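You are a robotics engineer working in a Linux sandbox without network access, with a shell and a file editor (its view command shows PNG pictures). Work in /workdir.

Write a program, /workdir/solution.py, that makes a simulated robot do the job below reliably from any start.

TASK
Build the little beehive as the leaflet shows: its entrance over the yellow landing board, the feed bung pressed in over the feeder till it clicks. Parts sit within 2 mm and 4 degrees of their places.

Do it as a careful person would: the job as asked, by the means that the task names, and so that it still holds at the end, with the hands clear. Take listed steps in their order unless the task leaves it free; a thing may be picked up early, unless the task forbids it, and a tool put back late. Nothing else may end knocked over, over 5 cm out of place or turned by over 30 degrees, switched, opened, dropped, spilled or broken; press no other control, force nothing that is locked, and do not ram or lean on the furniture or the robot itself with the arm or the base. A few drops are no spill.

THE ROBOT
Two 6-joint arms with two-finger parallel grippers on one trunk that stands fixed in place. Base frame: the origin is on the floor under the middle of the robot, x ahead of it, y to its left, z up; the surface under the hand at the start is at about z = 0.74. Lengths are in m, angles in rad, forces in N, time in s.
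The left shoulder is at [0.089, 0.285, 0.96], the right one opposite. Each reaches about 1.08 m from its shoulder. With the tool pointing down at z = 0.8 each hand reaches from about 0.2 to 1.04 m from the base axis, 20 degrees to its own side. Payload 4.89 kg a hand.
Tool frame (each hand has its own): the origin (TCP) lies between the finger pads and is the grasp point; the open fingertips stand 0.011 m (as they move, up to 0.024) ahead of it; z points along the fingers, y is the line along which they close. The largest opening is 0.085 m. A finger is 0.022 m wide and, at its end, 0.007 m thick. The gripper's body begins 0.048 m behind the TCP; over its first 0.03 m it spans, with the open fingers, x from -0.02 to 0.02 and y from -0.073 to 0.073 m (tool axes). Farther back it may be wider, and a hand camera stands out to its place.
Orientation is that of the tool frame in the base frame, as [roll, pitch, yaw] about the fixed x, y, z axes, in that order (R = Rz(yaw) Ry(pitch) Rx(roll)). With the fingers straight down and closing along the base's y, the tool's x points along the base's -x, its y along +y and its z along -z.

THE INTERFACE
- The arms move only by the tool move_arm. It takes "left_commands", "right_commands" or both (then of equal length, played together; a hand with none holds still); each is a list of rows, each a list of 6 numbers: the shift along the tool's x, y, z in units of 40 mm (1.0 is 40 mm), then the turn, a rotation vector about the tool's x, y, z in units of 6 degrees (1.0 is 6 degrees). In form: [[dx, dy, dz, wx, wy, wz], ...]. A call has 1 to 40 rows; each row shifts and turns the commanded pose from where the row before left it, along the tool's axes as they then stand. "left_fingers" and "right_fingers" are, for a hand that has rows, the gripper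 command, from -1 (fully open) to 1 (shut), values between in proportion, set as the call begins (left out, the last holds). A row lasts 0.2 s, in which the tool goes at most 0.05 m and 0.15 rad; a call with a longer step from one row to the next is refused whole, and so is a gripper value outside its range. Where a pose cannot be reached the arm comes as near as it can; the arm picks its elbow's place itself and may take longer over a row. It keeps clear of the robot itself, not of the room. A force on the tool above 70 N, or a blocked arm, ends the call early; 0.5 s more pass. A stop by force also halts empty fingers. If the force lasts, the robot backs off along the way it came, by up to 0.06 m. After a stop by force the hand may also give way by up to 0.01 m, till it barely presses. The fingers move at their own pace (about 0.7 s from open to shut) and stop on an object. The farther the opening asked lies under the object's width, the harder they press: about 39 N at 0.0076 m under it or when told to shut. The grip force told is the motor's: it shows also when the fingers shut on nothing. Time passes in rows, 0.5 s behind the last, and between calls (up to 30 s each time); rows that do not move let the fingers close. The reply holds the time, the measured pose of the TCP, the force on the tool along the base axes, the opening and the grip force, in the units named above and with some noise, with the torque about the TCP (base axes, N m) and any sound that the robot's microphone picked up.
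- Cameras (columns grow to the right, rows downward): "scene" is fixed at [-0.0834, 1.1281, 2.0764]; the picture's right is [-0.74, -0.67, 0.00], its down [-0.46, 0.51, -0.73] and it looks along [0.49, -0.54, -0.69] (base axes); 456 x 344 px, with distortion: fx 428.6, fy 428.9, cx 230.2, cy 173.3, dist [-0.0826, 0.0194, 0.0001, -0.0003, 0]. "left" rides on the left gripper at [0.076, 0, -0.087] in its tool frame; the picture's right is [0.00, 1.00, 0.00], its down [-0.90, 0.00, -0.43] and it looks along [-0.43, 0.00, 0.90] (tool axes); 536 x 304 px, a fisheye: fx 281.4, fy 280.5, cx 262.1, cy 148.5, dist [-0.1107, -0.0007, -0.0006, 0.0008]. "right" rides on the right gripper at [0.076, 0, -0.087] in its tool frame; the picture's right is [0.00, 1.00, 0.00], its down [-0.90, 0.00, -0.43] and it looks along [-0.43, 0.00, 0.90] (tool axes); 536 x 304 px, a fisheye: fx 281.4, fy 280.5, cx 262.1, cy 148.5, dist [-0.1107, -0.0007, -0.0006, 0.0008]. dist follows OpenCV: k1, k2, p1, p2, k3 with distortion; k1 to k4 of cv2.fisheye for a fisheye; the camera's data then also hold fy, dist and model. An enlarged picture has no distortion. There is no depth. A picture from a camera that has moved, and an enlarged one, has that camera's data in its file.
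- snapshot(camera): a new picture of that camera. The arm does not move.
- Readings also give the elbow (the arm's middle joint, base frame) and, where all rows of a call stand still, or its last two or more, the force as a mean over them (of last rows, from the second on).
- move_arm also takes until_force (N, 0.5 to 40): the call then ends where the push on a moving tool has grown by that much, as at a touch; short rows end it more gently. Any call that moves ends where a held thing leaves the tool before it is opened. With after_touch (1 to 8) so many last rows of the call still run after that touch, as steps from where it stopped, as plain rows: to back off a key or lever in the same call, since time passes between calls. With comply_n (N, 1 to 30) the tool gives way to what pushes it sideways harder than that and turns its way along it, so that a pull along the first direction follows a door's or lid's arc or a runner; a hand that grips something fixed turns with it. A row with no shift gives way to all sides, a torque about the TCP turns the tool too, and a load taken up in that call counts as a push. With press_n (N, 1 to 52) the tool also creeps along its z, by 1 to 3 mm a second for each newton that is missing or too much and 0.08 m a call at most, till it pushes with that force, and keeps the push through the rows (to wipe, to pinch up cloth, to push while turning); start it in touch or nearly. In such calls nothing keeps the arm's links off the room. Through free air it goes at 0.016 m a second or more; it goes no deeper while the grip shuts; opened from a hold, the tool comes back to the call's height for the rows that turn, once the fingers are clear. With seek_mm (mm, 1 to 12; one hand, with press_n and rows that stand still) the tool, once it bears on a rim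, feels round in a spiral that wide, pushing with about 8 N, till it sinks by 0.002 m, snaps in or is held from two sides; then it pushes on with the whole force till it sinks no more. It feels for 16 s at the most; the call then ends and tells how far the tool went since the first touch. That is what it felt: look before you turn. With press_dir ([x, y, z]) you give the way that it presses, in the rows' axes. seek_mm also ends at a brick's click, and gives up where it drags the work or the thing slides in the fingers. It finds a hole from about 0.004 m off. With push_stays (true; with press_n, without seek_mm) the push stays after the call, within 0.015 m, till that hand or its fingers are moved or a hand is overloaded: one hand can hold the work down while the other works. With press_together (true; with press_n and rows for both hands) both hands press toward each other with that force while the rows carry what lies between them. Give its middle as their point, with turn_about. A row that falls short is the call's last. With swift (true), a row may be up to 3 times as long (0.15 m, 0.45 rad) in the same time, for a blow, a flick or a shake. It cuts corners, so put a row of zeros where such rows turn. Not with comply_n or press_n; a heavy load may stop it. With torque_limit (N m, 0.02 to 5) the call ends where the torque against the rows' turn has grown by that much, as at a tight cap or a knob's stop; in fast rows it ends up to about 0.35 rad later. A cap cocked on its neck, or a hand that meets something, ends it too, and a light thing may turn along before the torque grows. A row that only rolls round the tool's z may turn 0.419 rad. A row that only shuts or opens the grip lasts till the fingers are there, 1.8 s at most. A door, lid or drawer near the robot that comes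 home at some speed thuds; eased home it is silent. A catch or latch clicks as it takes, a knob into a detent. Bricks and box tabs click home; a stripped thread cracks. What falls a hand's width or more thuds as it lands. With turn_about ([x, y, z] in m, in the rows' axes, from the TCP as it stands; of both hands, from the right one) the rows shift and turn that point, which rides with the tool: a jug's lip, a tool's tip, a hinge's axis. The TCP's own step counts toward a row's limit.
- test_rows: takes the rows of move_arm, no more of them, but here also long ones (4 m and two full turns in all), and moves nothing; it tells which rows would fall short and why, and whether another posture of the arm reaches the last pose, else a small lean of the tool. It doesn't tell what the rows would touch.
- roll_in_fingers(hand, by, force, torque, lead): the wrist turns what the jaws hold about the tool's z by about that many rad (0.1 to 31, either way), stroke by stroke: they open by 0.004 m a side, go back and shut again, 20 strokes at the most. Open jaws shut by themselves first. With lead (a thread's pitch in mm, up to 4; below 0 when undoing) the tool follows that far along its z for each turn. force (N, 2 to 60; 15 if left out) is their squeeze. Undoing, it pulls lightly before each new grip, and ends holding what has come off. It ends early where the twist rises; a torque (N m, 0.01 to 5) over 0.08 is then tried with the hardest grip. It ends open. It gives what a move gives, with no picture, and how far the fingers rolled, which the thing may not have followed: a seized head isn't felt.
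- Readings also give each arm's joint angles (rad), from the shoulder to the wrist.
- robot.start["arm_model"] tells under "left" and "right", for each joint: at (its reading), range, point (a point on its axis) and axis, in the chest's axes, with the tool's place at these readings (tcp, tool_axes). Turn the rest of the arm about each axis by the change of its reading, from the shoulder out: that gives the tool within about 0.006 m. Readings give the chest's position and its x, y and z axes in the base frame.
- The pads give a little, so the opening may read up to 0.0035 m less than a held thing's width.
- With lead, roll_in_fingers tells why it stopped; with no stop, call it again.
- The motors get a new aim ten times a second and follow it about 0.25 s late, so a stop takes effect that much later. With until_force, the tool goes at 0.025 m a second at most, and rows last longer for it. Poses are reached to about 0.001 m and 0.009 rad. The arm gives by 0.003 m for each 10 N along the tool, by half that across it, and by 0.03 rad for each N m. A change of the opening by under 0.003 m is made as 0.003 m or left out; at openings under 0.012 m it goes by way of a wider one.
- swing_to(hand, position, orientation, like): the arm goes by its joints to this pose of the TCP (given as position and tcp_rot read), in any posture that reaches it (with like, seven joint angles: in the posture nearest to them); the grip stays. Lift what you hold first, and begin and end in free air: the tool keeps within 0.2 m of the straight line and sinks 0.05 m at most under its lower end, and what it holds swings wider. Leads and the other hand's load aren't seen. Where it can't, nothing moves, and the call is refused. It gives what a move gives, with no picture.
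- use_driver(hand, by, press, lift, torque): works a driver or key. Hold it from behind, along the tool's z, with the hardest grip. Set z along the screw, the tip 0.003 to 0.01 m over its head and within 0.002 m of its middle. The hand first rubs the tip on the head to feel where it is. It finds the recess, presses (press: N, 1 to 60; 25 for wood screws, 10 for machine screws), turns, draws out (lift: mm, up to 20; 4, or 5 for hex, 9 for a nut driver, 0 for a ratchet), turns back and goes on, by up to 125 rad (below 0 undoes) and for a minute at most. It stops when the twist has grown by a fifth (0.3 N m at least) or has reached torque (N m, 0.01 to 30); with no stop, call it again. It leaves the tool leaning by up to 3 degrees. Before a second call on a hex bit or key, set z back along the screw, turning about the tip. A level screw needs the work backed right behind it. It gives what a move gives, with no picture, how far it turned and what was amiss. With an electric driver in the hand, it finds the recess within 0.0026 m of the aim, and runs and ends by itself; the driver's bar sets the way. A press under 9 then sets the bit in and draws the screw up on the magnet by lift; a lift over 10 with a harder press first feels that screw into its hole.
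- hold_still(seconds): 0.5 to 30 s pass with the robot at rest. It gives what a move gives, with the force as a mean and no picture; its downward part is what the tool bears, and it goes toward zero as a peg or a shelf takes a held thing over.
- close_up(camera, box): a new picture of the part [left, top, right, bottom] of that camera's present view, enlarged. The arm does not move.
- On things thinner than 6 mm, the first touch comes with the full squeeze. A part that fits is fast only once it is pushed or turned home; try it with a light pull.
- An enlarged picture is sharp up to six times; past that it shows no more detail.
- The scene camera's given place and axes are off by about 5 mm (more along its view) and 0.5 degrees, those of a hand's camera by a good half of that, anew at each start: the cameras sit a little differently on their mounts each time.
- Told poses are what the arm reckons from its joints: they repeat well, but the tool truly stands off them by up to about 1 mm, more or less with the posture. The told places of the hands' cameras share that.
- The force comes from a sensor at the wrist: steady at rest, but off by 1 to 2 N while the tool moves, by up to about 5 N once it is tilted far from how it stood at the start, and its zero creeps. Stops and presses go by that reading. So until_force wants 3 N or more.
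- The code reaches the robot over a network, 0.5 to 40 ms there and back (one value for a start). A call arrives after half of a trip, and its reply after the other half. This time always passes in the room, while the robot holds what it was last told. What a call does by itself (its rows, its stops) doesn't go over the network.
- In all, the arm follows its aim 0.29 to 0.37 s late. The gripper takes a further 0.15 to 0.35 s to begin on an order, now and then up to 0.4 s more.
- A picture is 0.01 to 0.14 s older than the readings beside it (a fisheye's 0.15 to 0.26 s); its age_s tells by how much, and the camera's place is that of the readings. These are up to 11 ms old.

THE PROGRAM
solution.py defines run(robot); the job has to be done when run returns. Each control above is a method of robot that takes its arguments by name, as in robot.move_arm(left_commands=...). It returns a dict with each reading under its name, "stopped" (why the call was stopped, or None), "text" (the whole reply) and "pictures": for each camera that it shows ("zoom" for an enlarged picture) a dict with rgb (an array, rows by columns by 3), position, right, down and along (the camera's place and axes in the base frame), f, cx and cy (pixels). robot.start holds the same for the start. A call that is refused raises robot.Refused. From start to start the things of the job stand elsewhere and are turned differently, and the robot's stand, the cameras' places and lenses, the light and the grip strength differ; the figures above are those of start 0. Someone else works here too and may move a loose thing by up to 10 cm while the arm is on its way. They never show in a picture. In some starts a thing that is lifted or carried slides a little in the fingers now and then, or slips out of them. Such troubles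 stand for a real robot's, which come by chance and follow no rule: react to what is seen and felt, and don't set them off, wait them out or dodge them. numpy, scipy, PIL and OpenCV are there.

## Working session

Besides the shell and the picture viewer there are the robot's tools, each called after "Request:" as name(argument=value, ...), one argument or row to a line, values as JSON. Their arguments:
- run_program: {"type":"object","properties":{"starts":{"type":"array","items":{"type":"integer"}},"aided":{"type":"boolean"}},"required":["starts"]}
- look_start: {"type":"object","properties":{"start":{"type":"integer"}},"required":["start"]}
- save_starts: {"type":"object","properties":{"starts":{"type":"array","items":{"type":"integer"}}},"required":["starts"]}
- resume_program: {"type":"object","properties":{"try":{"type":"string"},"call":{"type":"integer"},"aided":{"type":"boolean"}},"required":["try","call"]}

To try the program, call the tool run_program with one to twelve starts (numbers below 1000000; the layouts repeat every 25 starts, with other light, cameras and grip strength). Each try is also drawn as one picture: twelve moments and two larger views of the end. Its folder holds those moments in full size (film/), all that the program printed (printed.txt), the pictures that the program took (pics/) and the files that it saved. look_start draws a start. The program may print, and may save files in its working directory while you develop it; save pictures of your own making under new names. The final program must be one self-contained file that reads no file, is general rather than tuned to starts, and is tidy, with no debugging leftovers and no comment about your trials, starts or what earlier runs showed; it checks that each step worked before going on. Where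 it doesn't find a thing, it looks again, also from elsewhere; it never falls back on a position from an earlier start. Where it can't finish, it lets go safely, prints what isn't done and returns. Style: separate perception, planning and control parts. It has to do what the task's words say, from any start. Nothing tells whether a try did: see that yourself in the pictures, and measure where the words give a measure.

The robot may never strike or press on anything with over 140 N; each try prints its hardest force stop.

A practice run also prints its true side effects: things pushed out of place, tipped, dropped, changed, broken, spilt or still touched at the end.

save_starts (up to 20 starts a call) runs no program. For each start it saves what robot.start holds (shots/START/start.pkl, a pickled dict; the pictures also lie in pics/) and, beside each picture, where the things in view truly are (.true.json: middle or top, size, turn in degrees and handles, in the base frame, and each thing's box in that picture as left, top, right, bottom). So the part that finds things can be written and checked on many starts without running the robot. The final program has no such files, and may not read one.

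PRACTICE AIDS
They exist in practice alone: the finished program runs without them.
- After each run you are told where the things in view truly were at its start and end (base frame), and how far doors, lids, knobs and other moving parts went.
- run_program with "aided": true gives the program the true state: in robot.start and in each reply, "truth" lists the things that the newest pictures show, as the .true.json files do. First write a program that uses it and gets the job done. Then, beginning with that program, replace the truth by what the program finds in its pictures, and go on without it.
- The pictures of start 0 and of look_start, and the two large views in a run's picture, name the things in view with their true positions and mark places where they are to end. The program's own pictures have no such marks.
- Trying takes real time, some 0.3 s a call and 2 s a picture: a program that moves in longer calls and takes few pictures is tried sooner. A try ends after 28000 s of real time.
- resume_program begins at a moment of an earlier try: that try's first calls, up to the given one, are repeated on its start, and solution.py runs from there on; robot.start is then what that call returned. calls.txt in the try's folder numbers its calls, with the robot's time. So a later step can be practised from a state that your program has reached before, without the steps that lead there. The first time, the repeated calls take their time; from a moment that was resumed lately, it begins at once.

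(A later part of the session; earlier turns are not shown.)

```bash
cd /workdir; cat src/32_scene.py src/40_kinematics.py
```

```text
# ======================================================================================
# Perception: where everything is
# ======================================================================================

WORK_AREA = np.array([0.54, -0.68]), np.array([1.2, 0.68])
WALL_BEYOND_TABLE = 0.1
GOOD_MATCH, FAIR_MATCH, POOR_MATCH = 0.22, 0.135, 0.1


class Thing:
    """A part or an obstacle. A part is `loose` until it is `built` into the hive. A `lost` thing has to be
    looked for; `misses` counts how often that was so, and `trail` is where it was last known to be."""

    def __init__(self, kind, place=None):
        self.kind, self.shape, self.pose = kind, copy.copy(kind.shape), place
        self.built, self.lost = False, place is None
        self.misses, self.trail = 0, None

    def lose(self):
        self.lost, self.misses = True, self.misses + 1
        self.trail = self.pose if self.trail is None else self.trail

    @property
    def least_match(self):
        """The match that confirms it where it is expected. A thing that keeps getting lost just shows badly."""
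        return max(FAIR_MATCH - 0.02 * self.misses, 0.08)

    @property
    def loose(self):
        return bool(self.kind.grips) and not self.built


def match(shape, place, views):
    """How well the pictures show the shape at this pose; GOOD_MATCH or more where they do."""
    return edge_quality(shape, place, views) * np.sqrt(colour_match(shape, place, views))


def fit_resting(kind, shape, start, views, leeway=STANDING):
    """Fits a part that rests on the table or on something. One that doesn't stand upright may also lean."""
    spin = 0.001 if kind.turns == ROUND else 1
    if leans(start):
        hinge = unit(np.cross(UP, start[:3, 2]))
        return fit_pose(shape, start, views, leeway_of((7, 7, 5), (12, 5 * spin, 8)), axes=np.c_[hinge, np.cross(UP, hinge), UP])
    return fit_pose(shape, start, views, leeway * [1, 1, 1, 1, 1, spin], start[:3, 3])


def fit_askew(kind, shape, start, views):
    """Fits a part of which it isn't known what it rests on."""
    return fit_pose(shape, start, views, leeway_of((5, 5, 6), (7, 7, 0.01 if kind.turns == ROUND else 5)), axes=start[:3, :3])


def plainest(shape, places, views):
    """The match and the pose of the first of the places, unless a later one shows clearly better."""
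    best = (-np.inf, None)
    for place in places:
        quality = match(shape, place, views)
        if quality > 1.07 * best[0] + 0.025:
            best = (quality, place)
    return best


def refit(kind, shape, start, views):
    """Fits a resting part near where it was or else a little way off. Returns the match and the pose."""
    return plainest(shape, [fit_resting(kind, shape, start, views, leeway) for leeway in (STANDING_NEAR, STANDING)], views)


def fits_near(kind, shape, guess, views):
    """Matches and poses of a resting part fitted near the guess, also turned half way round if that matters."""
    starts = [guess, half_turned(shape, guess)] if kind.turns == 1 else [guess]
    places = [fit_resting(kind, shape, start, views) for start in starts if views]
    return [(match(shape, place, views), place) for place in places]


def fits_tipped(shape, upright, views):
    """Matches and poses of a board or a frame that has tipped about its foot, by any angle."""
    axes, fits = rot_z(np.arctan2(-upright[0, 1], upright[1, 1])), []
    heights = {0.011, max(0.011, height_over_table(shape, upright) - 0.011)}
    for lean, slid, height in itertools.product(np.arange(-108, 109, 12) * DEG, (-0.012, 0.012), heights):
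        start = pose(upright[:3, 3] + slid * axes[:, 0], axes @ rot_y(lean))
        start = shifted(start, (height - height_over_table(shape, start)) * UP)
        place = fit_pose(shape, start, views, leeway_of((14, 8, 13), (2, 7, 4)), axes=axes)
        fits.append((match(shape, place, views), place))
    return fits


def stands_in(rack, shape, place):
    return tilt_of(place) < 10 * DEG and gap(RACK, rack.pose, shape, place) < MM and height_over_table(shape, place) < 0.012


def clearest(views, shape, place, count=3):
    """The views that show most of the shape, and from the most nearly above."""
    corners = apply(place, shape.corners)
    ranked = sorted(views, key=lambda view: view.slant(corners.mean(0)) - view.sees(corners, skip=shape).mean())
    return [view for view in ranked[:count] if view.sees(corners, skip=shape).any()]


class Scene:
    """The things on the table as last seen, the table's outline and the wall on the right."""

    def __init__(self):
        self.things = []
        self.table = None
        self.wall_y = -np.inf

    def of(self, kind):
        return [thing for thing in self.things if thing.kind is kind]

    @property
    def known(self):
        return [thing for thing in self.things if thing.built or not thing.lost]

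    def veil(self, views):
        """Tells the views what may hide something in them."""
        for view in views:
            view.hidden = view.hidden[:1] + [(thing.shape, thing.pose) for thing in self.known]
        return views

    @property
    def missing(self):
        return [thing for thing in self.things if thing.lost and thing.kind.grips]

    def is_free(self, shape, place, overlap=4 * MM):
        return all(gap(shape, place, other.shape, other.pose, 0) > -overlap for other in self.known if other.shape is not shape)

    def fallen(self, shape, place):
        """Where the shape lands if it drops straight down."""
        while height_over_table(shape, place) > MM and self.is_free(shape, shifted(place, -MM * UP), 0.8 * MM):
            place = shifted(place, -MM * UP)
        return place

    def guesses(self, kind, shape, overlay, rest, count):
        """Up to `count` scores and free poses at which the overlay shows something like the shape, lying like `rest`."""
        turns = 1 if leans(rest) else kind.turns
        found = overlay.candidates(shape, rest, np.arange(0, 1 if turns == ROUND else 360 / turns, 5) * DEG, 4 * count)
        return itertools.islice((entry for entry in found if self.is_free(shape, entry[1])), count)

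    def search(self, kind, shape, overlay, rests, count=4):
        """How well the overlay's views show the shape at the best pose, and that pose.
        For each way to rest, up to `count` likely places are tried."""
        best = (0.0, None)
        for rest in rests:
            for _, guess in self.guesses(kind, shape, overlay, rest, count):
                best = max([best] + fits_near(kind, shape, guess, clearest(overlay.views, shape, guess)), key=first)
                if best[0] > 1.5 * GOOD_MATCH:
                    break
        return best

    def find_fallen(self, thing, views):
        """Searches close pictures for a thing that may have landed on anything near its trail."""
        kind, shape = thing.kind, thing.shape
        middle, straight_down = apply(thing.trail, shape.centre)[:2], self.fallen(shape, thing.trail)
        starts = [shifted(thing.trail, [x, y, 0]) for x, y in itertools.product((-0.02, 0, 0.02), repeat=2)]
        heights = {0} | {round(height_over_table(shape, self.fallen(shape, start)) / (2 * MM)) * 2 * MM
                         for start in starts if self.is_free(shape, start)}
        overlay = Overlay(self.veil(views), middle - 0.12, middle + 0.12, masked=False)
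        guesses = [straight_down] + [guess for height, rest in itertools.product(heights, kind.rests + kind.tumbles)
                                     for _, guess in self.guesses(kind, shape, overlay, lying(shape, rest[:3, :3], height), 2)]
        fits = [fit for guess in guesses for fit in fits_near(kind, shape, guess, views)]
        if kind.tips and max(fits, key=first)[0] < 1.5 * GOOD_MATCH:
            fits += fits_tipped(shape, straight_down, views)
        places = [place for _, place in sorted(fits, key=first, reverse=True) if self.is_free(shape, place, 8 * MM)][:3]
        quality, place = plainest(shape, places[:1] + [fit_askew(kind, shape, place, views) for place in places], views)
        dbg(f'  fallen {kind.name} heights', np.round(sorted(heights), 3), np.round(sorted(q for q, _ in fits)[-6:], 2)) #DEBUG
        if place is not None: dbg_fit(f'fallen h{height_over_table(shape, place) / MM:.0f} tilt {tilt_of(place) / DEG:.0f}', thing, place, views, quality) #DEBUG
        if quality > thing.least_match + 0.08:
            thing.pose, thing.lost = place, False

    def update(self, thing, views, reach=0.0):
        """Fits a resting thing anew, and looks for it up to `reach` from there. Tells whether it was found."""
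        quality, place = refit(thing.kind, thing.shape, thing.pose, self.veil(views))
        if reach and quality < 1.5 * GOOD_MATCH:
            middle = apply(thing.pose, thing.shape.centre)[:2]
            overlay = Overlay(views, middle - reach, middle + reach)
            other, elsewhere = self.search(thing.kind, thing.shape, overlay, thing.kind.rests[:1])
            if other > 1.15 * quality:
                quality, place = other, min(thing.kind.alike(elsewhere), key=lambda p: turn_between(p, thing.pose))
        dbg_fit('update', thing, place, views, quality) #DEBUG
        if quality > thing.least_match:
            self.shift(thing, place)
        return quality > thing.least_match

    def shift(self, thing, place):
        """Takes the thing's new pose over, also for what is built together with it."""
        change = place @ inverse(thing.pose)
        for other in self.things:
            if other is thing or (other.built and thing.built):
                other.pose = change @ other.pose

    def take_stock(self, views):
        """Calibrates the cameras on pictures of the whole table and finds the things in them."""
        for hand in HANDS:
            own = [view for view in views if view.hand == hand]
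            locate_camera(own)
            own[0].source.table_tone = table_tone(own)
        self.things = []
        overlay = Overlay(self.veil(views), *WORK_AREA)
        standing = []
        for kind in (HIVE_BODY, HIVE_ROOF, CROWN_BOARD, HIVE_FLOOR, MESH_SCREEN, FONDANT_FEEDER, FRAME_RACK):
            shape = FULL_RACK if kind is FRAME_RACK else kind.shape
            guesses = overlay.candidates(shape, kind.rests[0], np.arange(0, 360 / kind.turns, 5) * DEG, 6)
            standing += [[shape, guess] for _, guess in guesses if all(gap(shape, guess, *other) > -0.01 for other in standing)][:1]
        calibrate(standing, views)

        overlay = Overlay(views, *WORK_AREA)
        self.things = [Thing(kind) for kind in (HIVE_BODY, HIVE_ROOF, CROWN_BOARD, HIVE_FLOOR)]
        for thing in self.things:
            self.locate(thing, overlay, count=2)
        self.veil(views)
        quality, rack = self.search(FRAME_RACK, FULL_RACK, overlay, FRAME_RACK.rests)
        if quality < FAIR_MATCH:
            self.things = []
            return False
        self.things += [Thing(FRAME_RACK, rack)] + [Thing(kind, rack @ pose([x * MM, 0, RACK_BED * MM])) for kind, x in RACK_SLOTS]
        for kind in (FONDANT_FEEDER, MESH_SCREEN, FEED_BUNG, CELL_PLUG, ENTRANCE_SLIDE, BUNG_BLOCK):
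            self.things.append(Thing(kind))
            self.locate(self.things[-1], overlay, count=3)
        behind = Overlay(views, np.array([0.9, -0.5]), np.array([1.18, 0.5]), 0.23)
        feet = behind.candidates(LEAFLET_FOOT, np.eye(4), np.arange(-20, 21, 2) * DEG, 6)
        self.things += [Thing(LEAFLET_STAND, foot) for _, foot in feet if self.is_free(LEAFLET, foot)][:1]
        self.table = self._table_outline(overlay)
        self.wall_y = self.table[:, 0, 1].min() - WALL_BEYOND_TABLE
        return True

    def locate(self, thing, overlay, better_than=FAIR_MATCH, count=4):
        """Searches the overlay for a thing that stands by itself or, once it has been missed, lies anyhow."""
        self.veil(overlay.views)
        rests = thing.kind.rests + (thing.kind.tumbles if thing.misses else [])
        quality, place = self.search(thing.kind, thing.shape, overlay, rests, count)
        dbg(f'  locate {thing.kind.name} q{quality:.2f} (needs {better_than:.2f})', None if place is None else place[:3, 3].round(3)) #DEBUG
        if quality > better_than:
            thing.pose, thing.lost, thing.built = place, False, False

    def revise(self, views):
        """Checks the things against new pictures of the whole table, and searches for those that aren't where they were."""
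        overlay = Overlay(self.veil(views), *WORK_AREA)
        floor, rack = self.of(HIVE_FLOOR)[0], self.of(FRAME_RACK)[0]
        if floor.built:
            self._revise_group(floor, [thing for thing in self.things if thing.built], overlay)
        self._revise_group(rack, [thing for thing in self.known if stands_in(rack, thing.shape, thing.pose)], overlay)
        for thing in sorted(self.things, key=lambda thing: thing.lost):
            if thing.kind in (LEAFLET_STAND, FRAME_RACK) or (thing.built and not thing.lost):
                continue
            quality = 0.0
            if thing in self.known:
                quality, place = refit(thing.kind, thing.shape, thing.pose, clearest(self.veil(views), thing.shape, thing.pose))
                thing.pose = place if quality > GOOD_MATCH and not thing.built else thing.pose
            if quality < GOOD_MATCH:
                self.locate(thing, overlay, GOOD_MATCH + quality / 2 if thing in self.known else FAIR_MATCH)
            thing.lost = thing not in self.known

    def _revise_group(self, base, members, overlay):
        """Finds things anew that move together with their base."""
        whole = joined([(thing.shape, (inverse(base.pose) @ thing.pose)[:3, 3] / MM) for thing in members])
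        everything, self.things = self.things, [thing for thing in self.things if thing not in members]
        quality, place = refit(base.kind, whole, base.pose, clearest(self.veil(overlay.views), whole, base.pose))
        if quality < GOOD_MATCH:
            other, elsewhere = self.search(base.kind, whole, overlay, [np.eye(4)])
            quality, place = (other, elsewhere) if other > 1.3 * quality else (quality, place)
        self.things, base.lost = everything, False
        dbg(f'  group {base.kind.name} q{quality:.2f} moved', ((place - base.pose)[:3, 3] / MM).round(1)) #DEBUG
        if quality > 0.8 * GOOD_MATCH:
            change = place @ inverse(base.pose)
            for thing in members:
                thing.pose = change @ thing.pose

    def _table_outline(self, overlay):
        """The convex outline of the things and of the bare top around them."""
        bare = cv2.GaussianBlur(overlay.colour(0, "table"), (0, 0), 1.5) > 0.45
        bare = cv2.morphologyEx(bare.astype(np.uint8), cv2.MORPH_OPEN, np.ones((7, 7)))
        corners = np.vstack([apply(thing.pose, thing.shape.corners)[:, :2] for thing in self.known])
        among = np.zeros_like(bare)
        cv2.fillConvexPoly(among, cv2.convexHull(((corners - overlay.origin) / overlay.CELL)[:, ::-1].astype(np.int32)), 1)
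        _, labels = cv2.connectedComponents(bare)
        top = np.isin(labels, labels[(among & bare) > 0])
        return cv2.convexHull(np.vstack([corners, overlay.grid[top]]).astype(np.float32))

    def on_table(self, shape, place, margin=0.0):
        return all(cv2.pointPolygonTest(self.table, (float(x), float(y)), True) > margin
                   for x, y, _ in apply(place, shape.corners))


def half_turned(shape, place):
    """The pose turned half way round about the upright through the shape's middle, or its origin if it stands."""
    pivot = apply(place, shape.centre) if leans(place) else place[:3, 3]
    return nudged(place, np.array([0, 0, 0, 0, 0, np.pi]), pivot)


# ======================================================================================
# Planning: reach, clearance, grips and paths
# ======================================================================================

SIDE = {"left": 1, "right": -1}
ARM_SPAN = 0.817
WRIST_ROLL_RANGE = 3.0


def other_hand(hand):
    return HANDS[1 - HANDS.index(hand)]


def arm_base(hand):
    return np.array([0.06, SIDE[hand] * 0.42, 0.96])


def arm_posture(hand, tool):
    """For a tool pose: the distance from shoulder to wrist, the wrist's swing and roll, and where
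    the wrist's housings are."""
    side, along = SIDE[hand], tool[:3, 2]
    base = arm_base(hand)
    centre = tool[:3, 3] - 0.242 * along - base
    heading = np.arctan2(centre[1], centre[0]) + side * np.arcsin(min(1, 0.134 / np.hypot(*centre[:2])))
    ahead, across = np.array([np.cos(heading), np.sin(heading), 0]), np.array([-np.sin(heading), np.cos(heading), 0])
    link = unit(np.cross(along, across))
    wrist = centre - 0.1 * link
    swing = np.arccos(np.clip(-side * along @ across, -1, 1))
    roll = -side * np.arctan2(np.cross(-link, tool[:3, 0]) @ along, -link @ tool[:3, 0])
    housings = base + np.array([wrist, wrist + side * 0.13 * across])
    return np.hypot(wrist @ ahead, wrist[2]), swing, roll, housings


def strain(hand, tool):
    """0 for an easy pose of the arm, growing towards its limits, infinite beyond them."""
    span, swing, roll, housings = arm_posture(hand, tool)
    if (span > ARM_SPAN - 0.003 or span < 0.25 or abs(swing - np.pi / 2) > 1.1 or abs(roll) > WRIST_ROLL_RANGE
            or housings[:, 2].min() < TABLE_Z + 0.1):
        return np.inf
    return (max(0, span - 0.76) / 0.04) ** 2 + (max(0, abs(roll) - 2.4) / 0.5) ** 2 + (swing - np.pi / 2) ** 2


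def glide(hand, start, end, step=0.04, turn_step=0.12):
    """Poses along the straight line, rolling the way round that the wrist's range allows."""
    twist = 0.0
    rolls = np.unwrap([arm_posture(hand, blend(start, end, s))[2] for s in np.linspace(0, 1, 9)])
    if abs(rolls[-1]) > np.pi and abs(rolls[-1] - rolls[0]) > 0.3:
        twist = SIDE[hand] * np.sign(rolls[-1]) * 2 * np.pi
    probe = [blend(start, end, s) @ pose(rotation=rot_z(s * twist)) for s in np.linspace(0, 1, 13)]
    turn = 12 * max(turn_between(a, b) for a, b in zip(probe, probe[1:]))
    count = max(1, int(np.ceil(max(distance(start, end) / step, turn / turn_step))))
    return [blend(start, end, s) @ pose(rotation=rot_z(s * twist)) for s in np.arange(1, count + 1) / count]


def inward(hand, point):
    """The level direction from the point to the arm's base."""
    return unit((arm_base(hand) - point) * [1, 1, 0])


def looking_at(target, length, heading, tilt):
    """The tool pose at which the hand's camera looks at the target from that far, tilted from straight down."""
    axes = rot_z(heading) @ rot_y(-tilt) @ TOOL_DOWN @ rot_z(90 * DEG)
    return pose(np.asarray(target) - length * axes[:, 2], axes) @ inverse(CAMERA_IN_TOOL)


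def backed(tool, length):
    """The tool pose drawn back along the fingers."""
    return tool @ pose([0, 0, -length])
```

```bash
cd /workdir; cat src/41_planner.py src/50_arms.py
```

```text
WRIST_HOUSING = Shape([(-55, 55, -55, 55, -55, 55, "hand")])
HIVE_SPACE = Shape([(-97, 97, -67, 67, 0, 160, "wood"), (-91.5, -7.5, -105, -67, 0, 100, "wood")])
# Where the hands work on the hive. The first point is the entrance slide's, which is held upright and high.
WORK_POINTS = np.array([(-49.5, -90, 0), (-62, 0, 0), (65, 0, 0), (0, 61, 0), (0, -61, 0)]) * MM
PARKED = {hand: pose([0.48, SIDE[hand] * 0.36, 1.08], TOOL_DOWN) for hand in HANDS}
LET_GO = 4 * MM
LIFT_OFF = 25 * MM


@dataclasses.dataclass
class Move:
    """Taking a thing with a hand and a grip, and letting go of it `drop` above the goal."""
    hand: str
    grip: Grip
    goal: np.ndarray
    cost: float = 0.0
    drop: float = 0.0


class Planner:
    """Chooses grips, places and paths that the arms reach and that touch nothing in the scene."""

    def __init__(self, scene):
        self.scene = scene
        self.site = None
        self.immovable = []
        self.failures = collections.Counter()

    def clearance(self, shape, place, without=None, enough=0.05):
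        """How far the shape is from all things but one. Below 0 also where it comes near the wall."""
        if apply(place, shape.corners)[:, 1].min() < self.scene.wall_y:
            return -1.0
        return min(gap(other.shape, other.pose, shape, place, enough) for other in self.scene.known if other is not without)

    def hand_clearance(self, hand, tool, opening, without=None):
        """How far the hand and its wrist are from everything. Below 0 also near the other hand's parking place."""
        shape = hand_shape(opening)
        if gap(hand_shape(WIDEST), PARKED[other_hand(hand)], shape, tool) < 0.035:
            return -1.0
        housings = [self.clearance(WRIST_HOUSING, pose(point)) for point in arm_posture(hand, tool)[3]]
        return min(self.clearance(shape, tool, without), *housings)

    def access(self, hand, thing, place, grip, opening, rise=LIFT_OFF):
        """The cost of holding the thing at the place: of reaching it, and of moving straight up from there."""
        tool = place @ grip.tool
        cost = max(strain(hand, tool), strain(hand, shifted(tool, rise * UP)), strain(hand, backed(tool, 0.08)))
        shut, opened = hand_shape(grip.width), hand_shape(opening)
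        if (cost == np.inf or min(height_over_table(shape, tool) for shape in (shut, opened)) < 1.5 * MM
                or gap(thing.shape, place, opened, tool) < 0 or gap(thing.shape, place, shut, tool) < -MM):
            return np.inf
        least = np.inf
        checks = [(backed(tool, d), opening) for d in (0, 0.015, 0.035, 0.07)]
        for check, width in checks + [(tool, grip.width), (shifted(tool, rise * UP), grip.width)]:
            least = min(least, self.hand_clearance(hand, check, width, thing))
            if least < 0.8 * MM:
                return np.inf
        return cost + 2 * max(0, 1 - least / (8 * MM))

    def price(self, thing, hand, grip):
        """The cost of the grip itself, which rises once it has failed more than once."""
        return grip.cost + 1.5 * max(0, self.failures[thing, hand, grip] - 1)

    def pickups(self, thing, balanced=True):
        """The hands and grips that can take the thing where it is, with their costs."""
        rise = LIFT_OFF if balanced else 0
        options = [(self.price(thing, hand, grip) + self.access(hand, thing, thing.pose, grip, grip.opening, rise), hand, grip)
                   for hand in HANDS for grip in thing.kind.grips if grip.balanced or not balanced]
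        return sorted((option for option in options if option[0] < np.inf), key=first)

    def put_down(self, hand, thing, grip, goals, step=None):
        """The best way to put the thing, held in the grip, at one of the goals; None if there is none."""
        depth, most = (step.depth * MM + 0.01, step.drop * MM) if step else (LIFT_OFF, 0)
        for drop in np.arange(0, most + 1e-6, MM):
            costs = [self.access(hand, thing, shifted(goal, drop * UP), grip, grip.width + LET_GO, depth - drop)
                     + 0.2 * turn_between(thing.pose, goal) for goal in goals]
            if min(costs) < np.inf:
                return Move(hand, grip, goals[int(np.argmin(costs))], min(costs) + 100 * drop, drop)
        return None

    def transfer(self, thing, goals, step=None, pickups=None):
        """The best way for one hand to bring the thing to one of the goals; None if there is none."""
        best = None
        for cost, hand, grip in self.pickups(thing) if pickups is None else pickups:
            if best and cost >= best.cost:
                break
            move = self.put_down(hand, thing, grip, goals, step)
            if move and (not best or cost + move.cost < best.cost):
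                best = dataclasses.replace(move, cost=cost + move.cost)
        return best

    def route(self, hand, start, end, opening, load=None, in_hand=None):
        """Waypoints of a low, clear path from start to end; None if there is none."""
        def room(tool):
            least = self.hand_clearance(hand, tool, opening, load)
            if load:
                least = min(least, self.clearance(load.shape, tool @ in_hand, load), height_over_table(load.shape, tool @ in_hand))
            return least

        def is_clear(a, b, margin):
            return all(strain(hand, tool) < np.inf and room(tool) >= margin for tool in [a] + glide(hand, a, b, 0.02, 0.1))

        def above(tool):
            least = min(2 * MM, room(tool))
            for rise in (0, 0.02, 0.045, 0.075, 0.11, 0.15, 0.2):
                for pull in (0, 0.02, 0.04, 0.07, 0.1):
                    top = shifted(tool, rise * UP + pull * inward(hand, tool[:3, 3]))
                    if strain(hand, top) < np.inf and (pull == 0 or min(map(room, glide(hand, tool, top, 0.015))) >= least):
                        yield rise, top
                        break

        def beside(tool):
            for heading, length in itertools.product(np.arange(-105, 106, 15) * DEG, (0.08, 0.16)):
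                aside = shifted(tool, length * rot_z(heading) @ inward(hand, tool[:3, 3]))
                if is_clear(tool, aside, 4 * MM):
                    yield length, aside

        def join(firsts, lasts, margin):
            firsts, lasts = ([(cost, tool) for cost, tool in ends if is_clear(tool, tool, margin)] for ends in (firsts, lasts))
            for (_, a), (_, b) in sorted(itertools.product(firsts, lasts), key=lambda pair: pair[0][0] + pair[1][0])[:60]:
                middle = blend(a, b, 0.5)
                for via in ([], [shifted(middle, 0.08 * inward(hand, middle[:3, 3]))]):
                    if all(is_clear(p, q, margin) for p, q in zip([a] + via, via + [b])):
                        return [a] + via + [b, end]
            return None

        over_start, over_end = list(above(start)), list(above(end))
        for margin in (15 * MM, 6 * MM) if load else (40 * MM, 15 * MM, 6 * MM):
            way = join(over_start, over_end, margin)
            if way:
                return way
        return join(over_start, beside(end), 6 * MM) or join(beside(start), over_end, 6 * MM)

    def viewpoint(self, hand, thing, tool, opening):
        """A pose behind the tool pose from which the hand's camera has the thing in view."""
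        far = backed(tool, 0.08 + 0.4 * thing.shape.radius)
        fine = strain(hand, far) < np.inf and self.hand_clearance(hand, far, opening) > 10 * MM
        return far if fine else backed(tool, 0.08)

    def side_view(self, hand, thing, viewpoint, opening):
        """A pose beside the viewpoint from which little of the thing is hidden; None if there is none."""
        points, options = apply(thing.pose, thing.shape.edges[0][::5]), []
        for aside, back in itertools.product((0.09, -0.09), (0.0, 0.04)):
            tool = viewpoint @ pose([0, aside, -back])
            if strain(hand, tool) < np.inf and self.hand_clearance(hand, tool, opening) > 20 * MM:
                eye = (tool @ CAMERA_IN_TOOL)[:3, 3]
                hidden = [other.shape.hides(*(apply(inverse(other.pose), p) for p in (points, eye)))
                          for other in self.scene.known if other is not thing]
                options.append((np.any(hidden, axis=0).mean() + back + 0.05 * strain(hand, tool), tool))
        return min(options, key=first)[1] if options else None

    def lookouts(self, thing):
        """A hand, and three poses from which it looks from different sides at where a lost thing may have landed."""
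        target, options = apply(self.scene.fallen(thing.shape, thing.trail), thing.shape.centre), [(np.inf, None, [])]
        length = 0.19 + thing.shape.radius + 0.02 * (thing.misses % 3)
        for hand in HANDS:
            tools = [looking_at(target, length, (heading + 15 * thing.misses) * DEG, tilt * DEG)
                     for heading in range(0, 360, 45) for tilt in (12, 24, 36)]
            stations = [(strain(hand, tool), (tool @ CAMERA_IN_TOOL)[:3, 3], tool) for tool in tools
                        if strain(hand, tool) < np.inf and self.hand_clearance(hand, tool, WIDEST) > 0.03]
            for three in itertools.combinations(stations, 3):
                spread = min(np.linalg.norm(a[1] - b[1]) for a, b in itertools.combinations(three, 2))
                options.append((sum(cost - 25 * eye[2] for cost, eye, _ in three) - 30 * spread, hand, [s[2] for s in three]))
        return min(options, key=first)[1:]

    def press_pose(self, hand, point):
        """The easiest pose in which shut fingers touch the point from above; None if there is none."""
        options = []
        for tilt, yaw in itertools.product((0, 15 * DEG), np.arange(0, 360, 30) * DEG):
            tool = pose(point, rot(tilt * np.cross(inward(hand, point), -UP)) @ rot_z(yaw) @ TOOL_DOWN)
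            tool = backed(tool, fingertip_ahead(0))
            tool[2, 3] += point[2] - TABLE_Z - height_over_table(hand_shape(0), tool)
            options.append((max(strain(hand, shifted(tool, rise * UP)) for rise in (0, 0.04)) + 10 * tilt + 0.1 * abs(wrap(yaw)), tool))
        cost, tool = min(options, key=first)
        return tool if cost < np.inf else None

    def choose_site(self):
        """Where to build: a place that both arms reach easily and from which little has to be cleared."""
        floor = self.scene.of(HIVE_FLOOR)[0]
        places = [flat_pose(x, y, yaw * DEG) for x in np.arange(0.68, 0.87, 0.02) for y in np.arange(-0.14, 0.17, 0.02)
                  for yaw in range(0, 360, 15)]
        options = []
        for place in [floor.pose] + places:
            reach = np.max([np.linalg.norm((apply(place, WORK_POINTS) - arm_base(hand))[:, :2], axis=1) for hand in HANDS], axis=0)
            if reach.max() < 0.9 and (place is floor.pose or self.scene.on_table(FLOOR, place, 5 * MM)):
                cost = (max(0, reach.max() - 0.83) / 0.05) ** 2 + (max(0, reach[0] - 0.85) / 0.025) ** 2
                cost += -2 if place is floor.pose else 0.3 * turn_between(place, floor.pose)
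                options.append((cost + self._crowding(place, floor), place))
        pickups, best = self.pickups(floor), (np.inf, None)
        for cost, place in sorted(options, key=first)[:60]:
            if cost < best[0] and place is not floor.pose:
                cost += min([c + strain(hand, place @ grip.tool) for c, hand, grip in pickups], default=np.inf) / 2
            best = min(best, (cost, place), key=first)
        return best[1]

    def _crowding(self, site, floor):
        cost = 0.0
        for other in self.scene.known:
            apart = gap(other.shape, other.pose, HIVE_SPACE, site) if other is not floor else 1.0
            if apart >= self.room_needed(other):
                cost += 0.7 * max(0, 1 - apart / 0.05)
            elif not other.loose or other.kind in (WAX_FRAME, DIVISION_BOARD) or other in self.immovable:
                return np.inf
            else:
                cost += 3 if other.kind in (MESH_SCREEN, FONDANT_FEEDER) else 6
        return cost

    @staticmethod
    def room_needed(thing):
        """How far the thing has to be from the hive, for the hive to be built and the thing to be taken."""
        return 35 * MM if thing.shape.radius < 0.05 else 14 * MM

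    def in_the_way(self):
        return [thing for thing in self.scene.known if thing.loose and thing.kind is not HIVE_FLOOR
                and gap(thing.shape, thing.pose, HIVE_SPACE, self.site) < self.room_needed(thing) - 3 * MM]

    def spots(self, thing, rotation):
        """Free places on the table for the thing, lying turned like this, the handiest first."""
        options, level = [], lying(thing.shape, rotation)
        for x, y in itertools.product(np.arange(0.62, 0.96, 0.025), np.arange(-0.6, 0.61, 0.025)):
            for yaw in np.arange(0, 2 * np.pi / thing.kind.turns - 1e-6, np.pi / 4):
                place = flat_pose(x, y, yaw) @ level
                reach = min(np.linalg.norm((place[:3, 3] - arm_base(hand))[:2]) for hand in HANDS)
                options.append((2 * distance(place, thing.pose) + (max(0, reach - 0.8) / 0.05) ** 2 + 0.1 * abs(wrap(yaw)), place))
        for room in (40 * MM, 20 * MM):
            for _, place in sorted(options, key=first):
                if (self.scene.on_table(thing.shape, place, 10 * MM) and self.clearance(thing.shape, place, thing, room) > room
                        and (self.site is None or gap(thing.shape, place, HIVE_SPACE, self.site) > room + 15 * MM)):
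                    yield place

    def set_aside(self, thing, then=None):
        """A move that puts the thing on a free spot at which `then` holds; None if there is none."""
        pickups = self.pickups(thing)
        rest = max(thing.kind.rests + thing.kind.tumbles[-1:], key=lambda rest: rest[2, :3] @ thing.pose[2, :3])
        for spot in itertools.islice(self.spots(thing, rest[:3, :3]), 150 if pickups else 0):
            move = self.transfer(thing, [spot], pickups=pickups)
            if move and self._holds_at(thing, spot, then or (lambda: self.pickups(thing))):
                return move
        return None

    def way_down(self, hand, thing, grip, origin):
        """A move that puts a held thing back where it came from, or else on a free spot; None if there is none."""
        back = [origin] if height_over_table(thing.shape, origin) < 2 * MM and self.clearance(thing.shape, origin, thing) > 2 * MM else []
        spots = [itertools.islice(self.spots(thing, rest[:3, :3]), 60) for rest in thing.kind.rests + thing.kind.tumbles[::-1]]
        return next(filter(None, (self.put_down(hand, thing, grip, [spot]) for spot in itertools.chain(back, *spots))), None)

    @staticmethod
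    def _holds_at(thing, place, condition):
        origin, thing.pose = thing.pose, place
        try:
            return bool(condition())
        finally:
            thing.pose = origin

    def drag(self, thing):
        """A straight pull over the table that brings a far thing to where it can be lifted; None if there is none."""
        best = None
        pickups = self.pickups(thing, balanced=False)
        for side, heading in itertools.product(HANDS, np.arange(-60, 61, 15) * DEG):
            way = rot_z(heading) @ inward(side, thing.pose[:3, 3])
            least = min(8 * MM, self.clearance(thing.shape, thing.pose, thing) - MM)
            for length in np.arange(0.02, 0.21, 0.02):
                goal = shifted(thing.pose, length * way)
                if self.clearance(thing.shape, goal, thing) < least:
                    break
                lifting = self._lifting_cost(thing, goal) + 8 * length
                for cost, hand, grip in pickups[:4]:
                    if cost / 2 + lifting < (best.cost if best else np.inf):
                        if self.access(hand, thing, goal, grip, grip.opening, 0) < np.inf:
                            best = Move(hand, grip, goal, cost / 2 + lifting)
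        return best

    def _lifting_cost(self, thing, place):
        return min(grip.cost + strain(hand, shifted(place @ grip.tool, 0.05 * UP))
                   for hand in HANDS for grip in thing.kind.grips if grip.balanced)

    def hand_over(self, thing, goals, step):
        """Two moves that meet in the air: one hand takes the thing, the other takes it over and puts it
        at a goal. None if there are none."""
        takings = self.pickups(thing)
        placings = [self.put_down(hand, thing, grip, goals, step) for hand in HANDS for grip in thing.kind.grips if grip.balanced]
        pairs = [(cost + second.cost + self.price(thing, second.hand, second.grip), hand, grip, second)
                 for cost, hand, grip in takings for second in placings if second and second.hand != hand]
        best = (np.inf, None)
        for cost, hand, grip, second in sorted(pairs, key=first):
            if cost >= best[0]:
                break
            if gap(hand_shape(grip.opening), grip.tool, hand_shape(second.grip.opening), second.grip.tool) > 5 * MM:
                effort, place = self.meeting_place(hand, grip, second.grip, thing)
                if cost + effort < best[0]:
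                    best = (cost + effort, (Move(hand, grip, place, cost + effort), second))
        return best[1]

    def meeting_place(self, giver, given, taken, thing):
        """The easiest pose of the thing at which both hands hold it, and its cost."""
        a, b = given.tool[:3, 2], taken.tool[:3, 2]
        if abs(a @ b) > 0.8:
            return np.inf, None
        down, across = unit(a + b), unit(a - b)
        own = np.c_[np.cross(across, down), across, down]
        toward = np.array([0, -SIDE[giver], 0])
        facing = np.c_[np.cross(toward, -UP), toward, -UP] @ own.T
        options = []
        for height, yaw, pitch in itertools.product((0.2, 0.28), (0, -20, 20), (0, -20)):
            rotation = rot_z(yaw * DEG) @ rot_y(pitch * DEG) @ facing
            place = pose(np.array([0.66, 0, TABLE_Z + height]) - rotation @ thing.shape.centre, rotation)
            cost = height + 0.005 * (abs(yaw) + abs(pitch))
            for hand, grip in ((giver, given), (other_hand(giver), taken)):
                for tool in (place @ grip.tool, backed(place @ grip.tool, 0.08)):
                    cost += strain(hand, tool) / 4 if self.hand_clearance(hand, tool, grip.opening, thing) > 0.02 else np.inf
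            options.append((cost, place))
        return min(options, key=first)


# ======================================================================================
# Control: the arms
# ======================================================================================


def rows_through(poses):
    steps = [inverse(a) @ b for a, b in zip(poses, poses[1:])]
    return [np.r_[s[:3, 3] / 0.04, rot_vector(s[:3, :3]) / (6 * DEG)].tolist() for s in steps]


class Arms:
    """The robot's calls in terms of poses."""

    def __init__(self, robot):
        self.robot, self.state = robot, robot.start
        self.cameras = {hand: Camera() for hand in HANDS}
        self.aim = {hand: self.tool(hand) for hand in HANDS}
        self.settled = True
        self.clicks = 0

    def tool(self, hand):
        return pose(self.state[hand + "_position"], Rotation.from_euler("xyz", self.state[hand + "_tcp_rot"]).as_matrix())

    def opening(self, hand):
        return self.state[hand + "_opening"]

    def force(self, hand):
        return np.array(self.state[hand + "_force"])

    def follow(self, paths, widths=None, **options):
        """Plays a list of poses for each hand in paths. Returns why it was stopped, or None."""
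        count = max(map(len, paths.values()))
        paths = {hand: poses + poses[-1:] * (count - len(poses)) for hand, poses in paths.items()}
        options.update({hand + "_fingers": float(np.clip(1 - 2 * width / WIDEST, -1, 1))
                        for hand, width in (widths or {}).items()})
        for first in range(0, count, 40):
            chunk = {hand: [self.aim[hand]] + poses[first:first + 40] for hand, poses in paths.items()}
            self.state = self.robot.move_arm(**{hand + "_commands": rows_through(poses)
                                                for hand, poses in chunk.items()}, **options)
            self.settled = False
            self.clicks += any(sound in str(self.state.get("heard")) for sound in ("snap", "click"))
            dbg_call(self, chunk, options) #DEBUG
            for hand, poses in chunk.items():
                self._update_aim(hand, poses)
            if self.state["stopped"]:
                break
        return self.state["stopped"]

    def _update_aim(self, hand, poses):
        """Keeps track of the commanded pose, from which the next rows count."""
        tool, aim = self.tool(hand), poses[-1]
        if self.state["stopped"]:
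            passed = [blend(a, b, s) for a, b in zip(poses, poses[1:]) for s in np.linspace(0, 1, 21)]
            aim = min(passed, key=lambda p: distance(p, tool) + 0.05 * turn_between(p, tool))
        pressing = np.linalg.norm(self.force(hand)) > 7
        if not pressing and (distance(aim, tool) > 2 * MM or turn_between(aim, tool) > 0.014):
            aim = tool
        self.aim[hand] = aim

    def move(self, hand, *targets, step=0.04, width=None, **options):
        """Goes through the targets on straight lines."""
        poses = [self.aim[hand]]
        for target in targets:
            if len(poses) == 1 or distance(poses[-1], target) + turn_between(poses[-1], target) > 1e-6:
                poses += poses[1:][-1:] + glide(hand, poses[-1], target, step, min(0.12, max(4 * step, 0.03)))
        return self.follow({hand: poses[1:]}, None if width is None else {hand: width}, **options)

    def move_both(self, targets, width=None):
        return self.follow({hand: glide(hand, self.aim[hand], target) for hand, target in targets.items()},
                           width and dict.fromkeys(targets, width))

    def set_fingers(self, hand, width):
        self.follow({hand: [self.aim[hand]] * 2}, {hand: width})
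        return self.opening(hand)

    def rest(self, seconds=0.5):
        self.state = self.robot.hold_still(seconds=seconds)
        self.settled = True

    def picture(self, hand, points=None):
        """A picture from the hand's camera, enlarged to the points if there are any."""
        if not self.settled:
            self.rest()
        blank = self._view(hand, self.robot.start["pictures"][hand])
        rows, columns = blank.rgb.shape[:2]
        low, high = np.zeros(2), np.array([columns, rows])
        if points is not None:
            pixels = blank.project(points)
            low = np.clip(pixels.min(0) - 6, 0, high - 60)
            high = np.clip(pixels.max(0) + 6, low + 60, high)
        if high[0] - low[0] > rows:
            picture = self.robot.snapshot(camera=hand)["pictures"][hand]
        else:
            picture = self.robot.close_up(camera=hand, box=[int(v) for v in np.r_[low, high]])["pictures"]["zoom"]
        return self._view(hand, picture)

    def _view(self, hand, picture):
        return View(picture, self.cameras[hand], hand, self.tool(hand), self.opening(hand))
```

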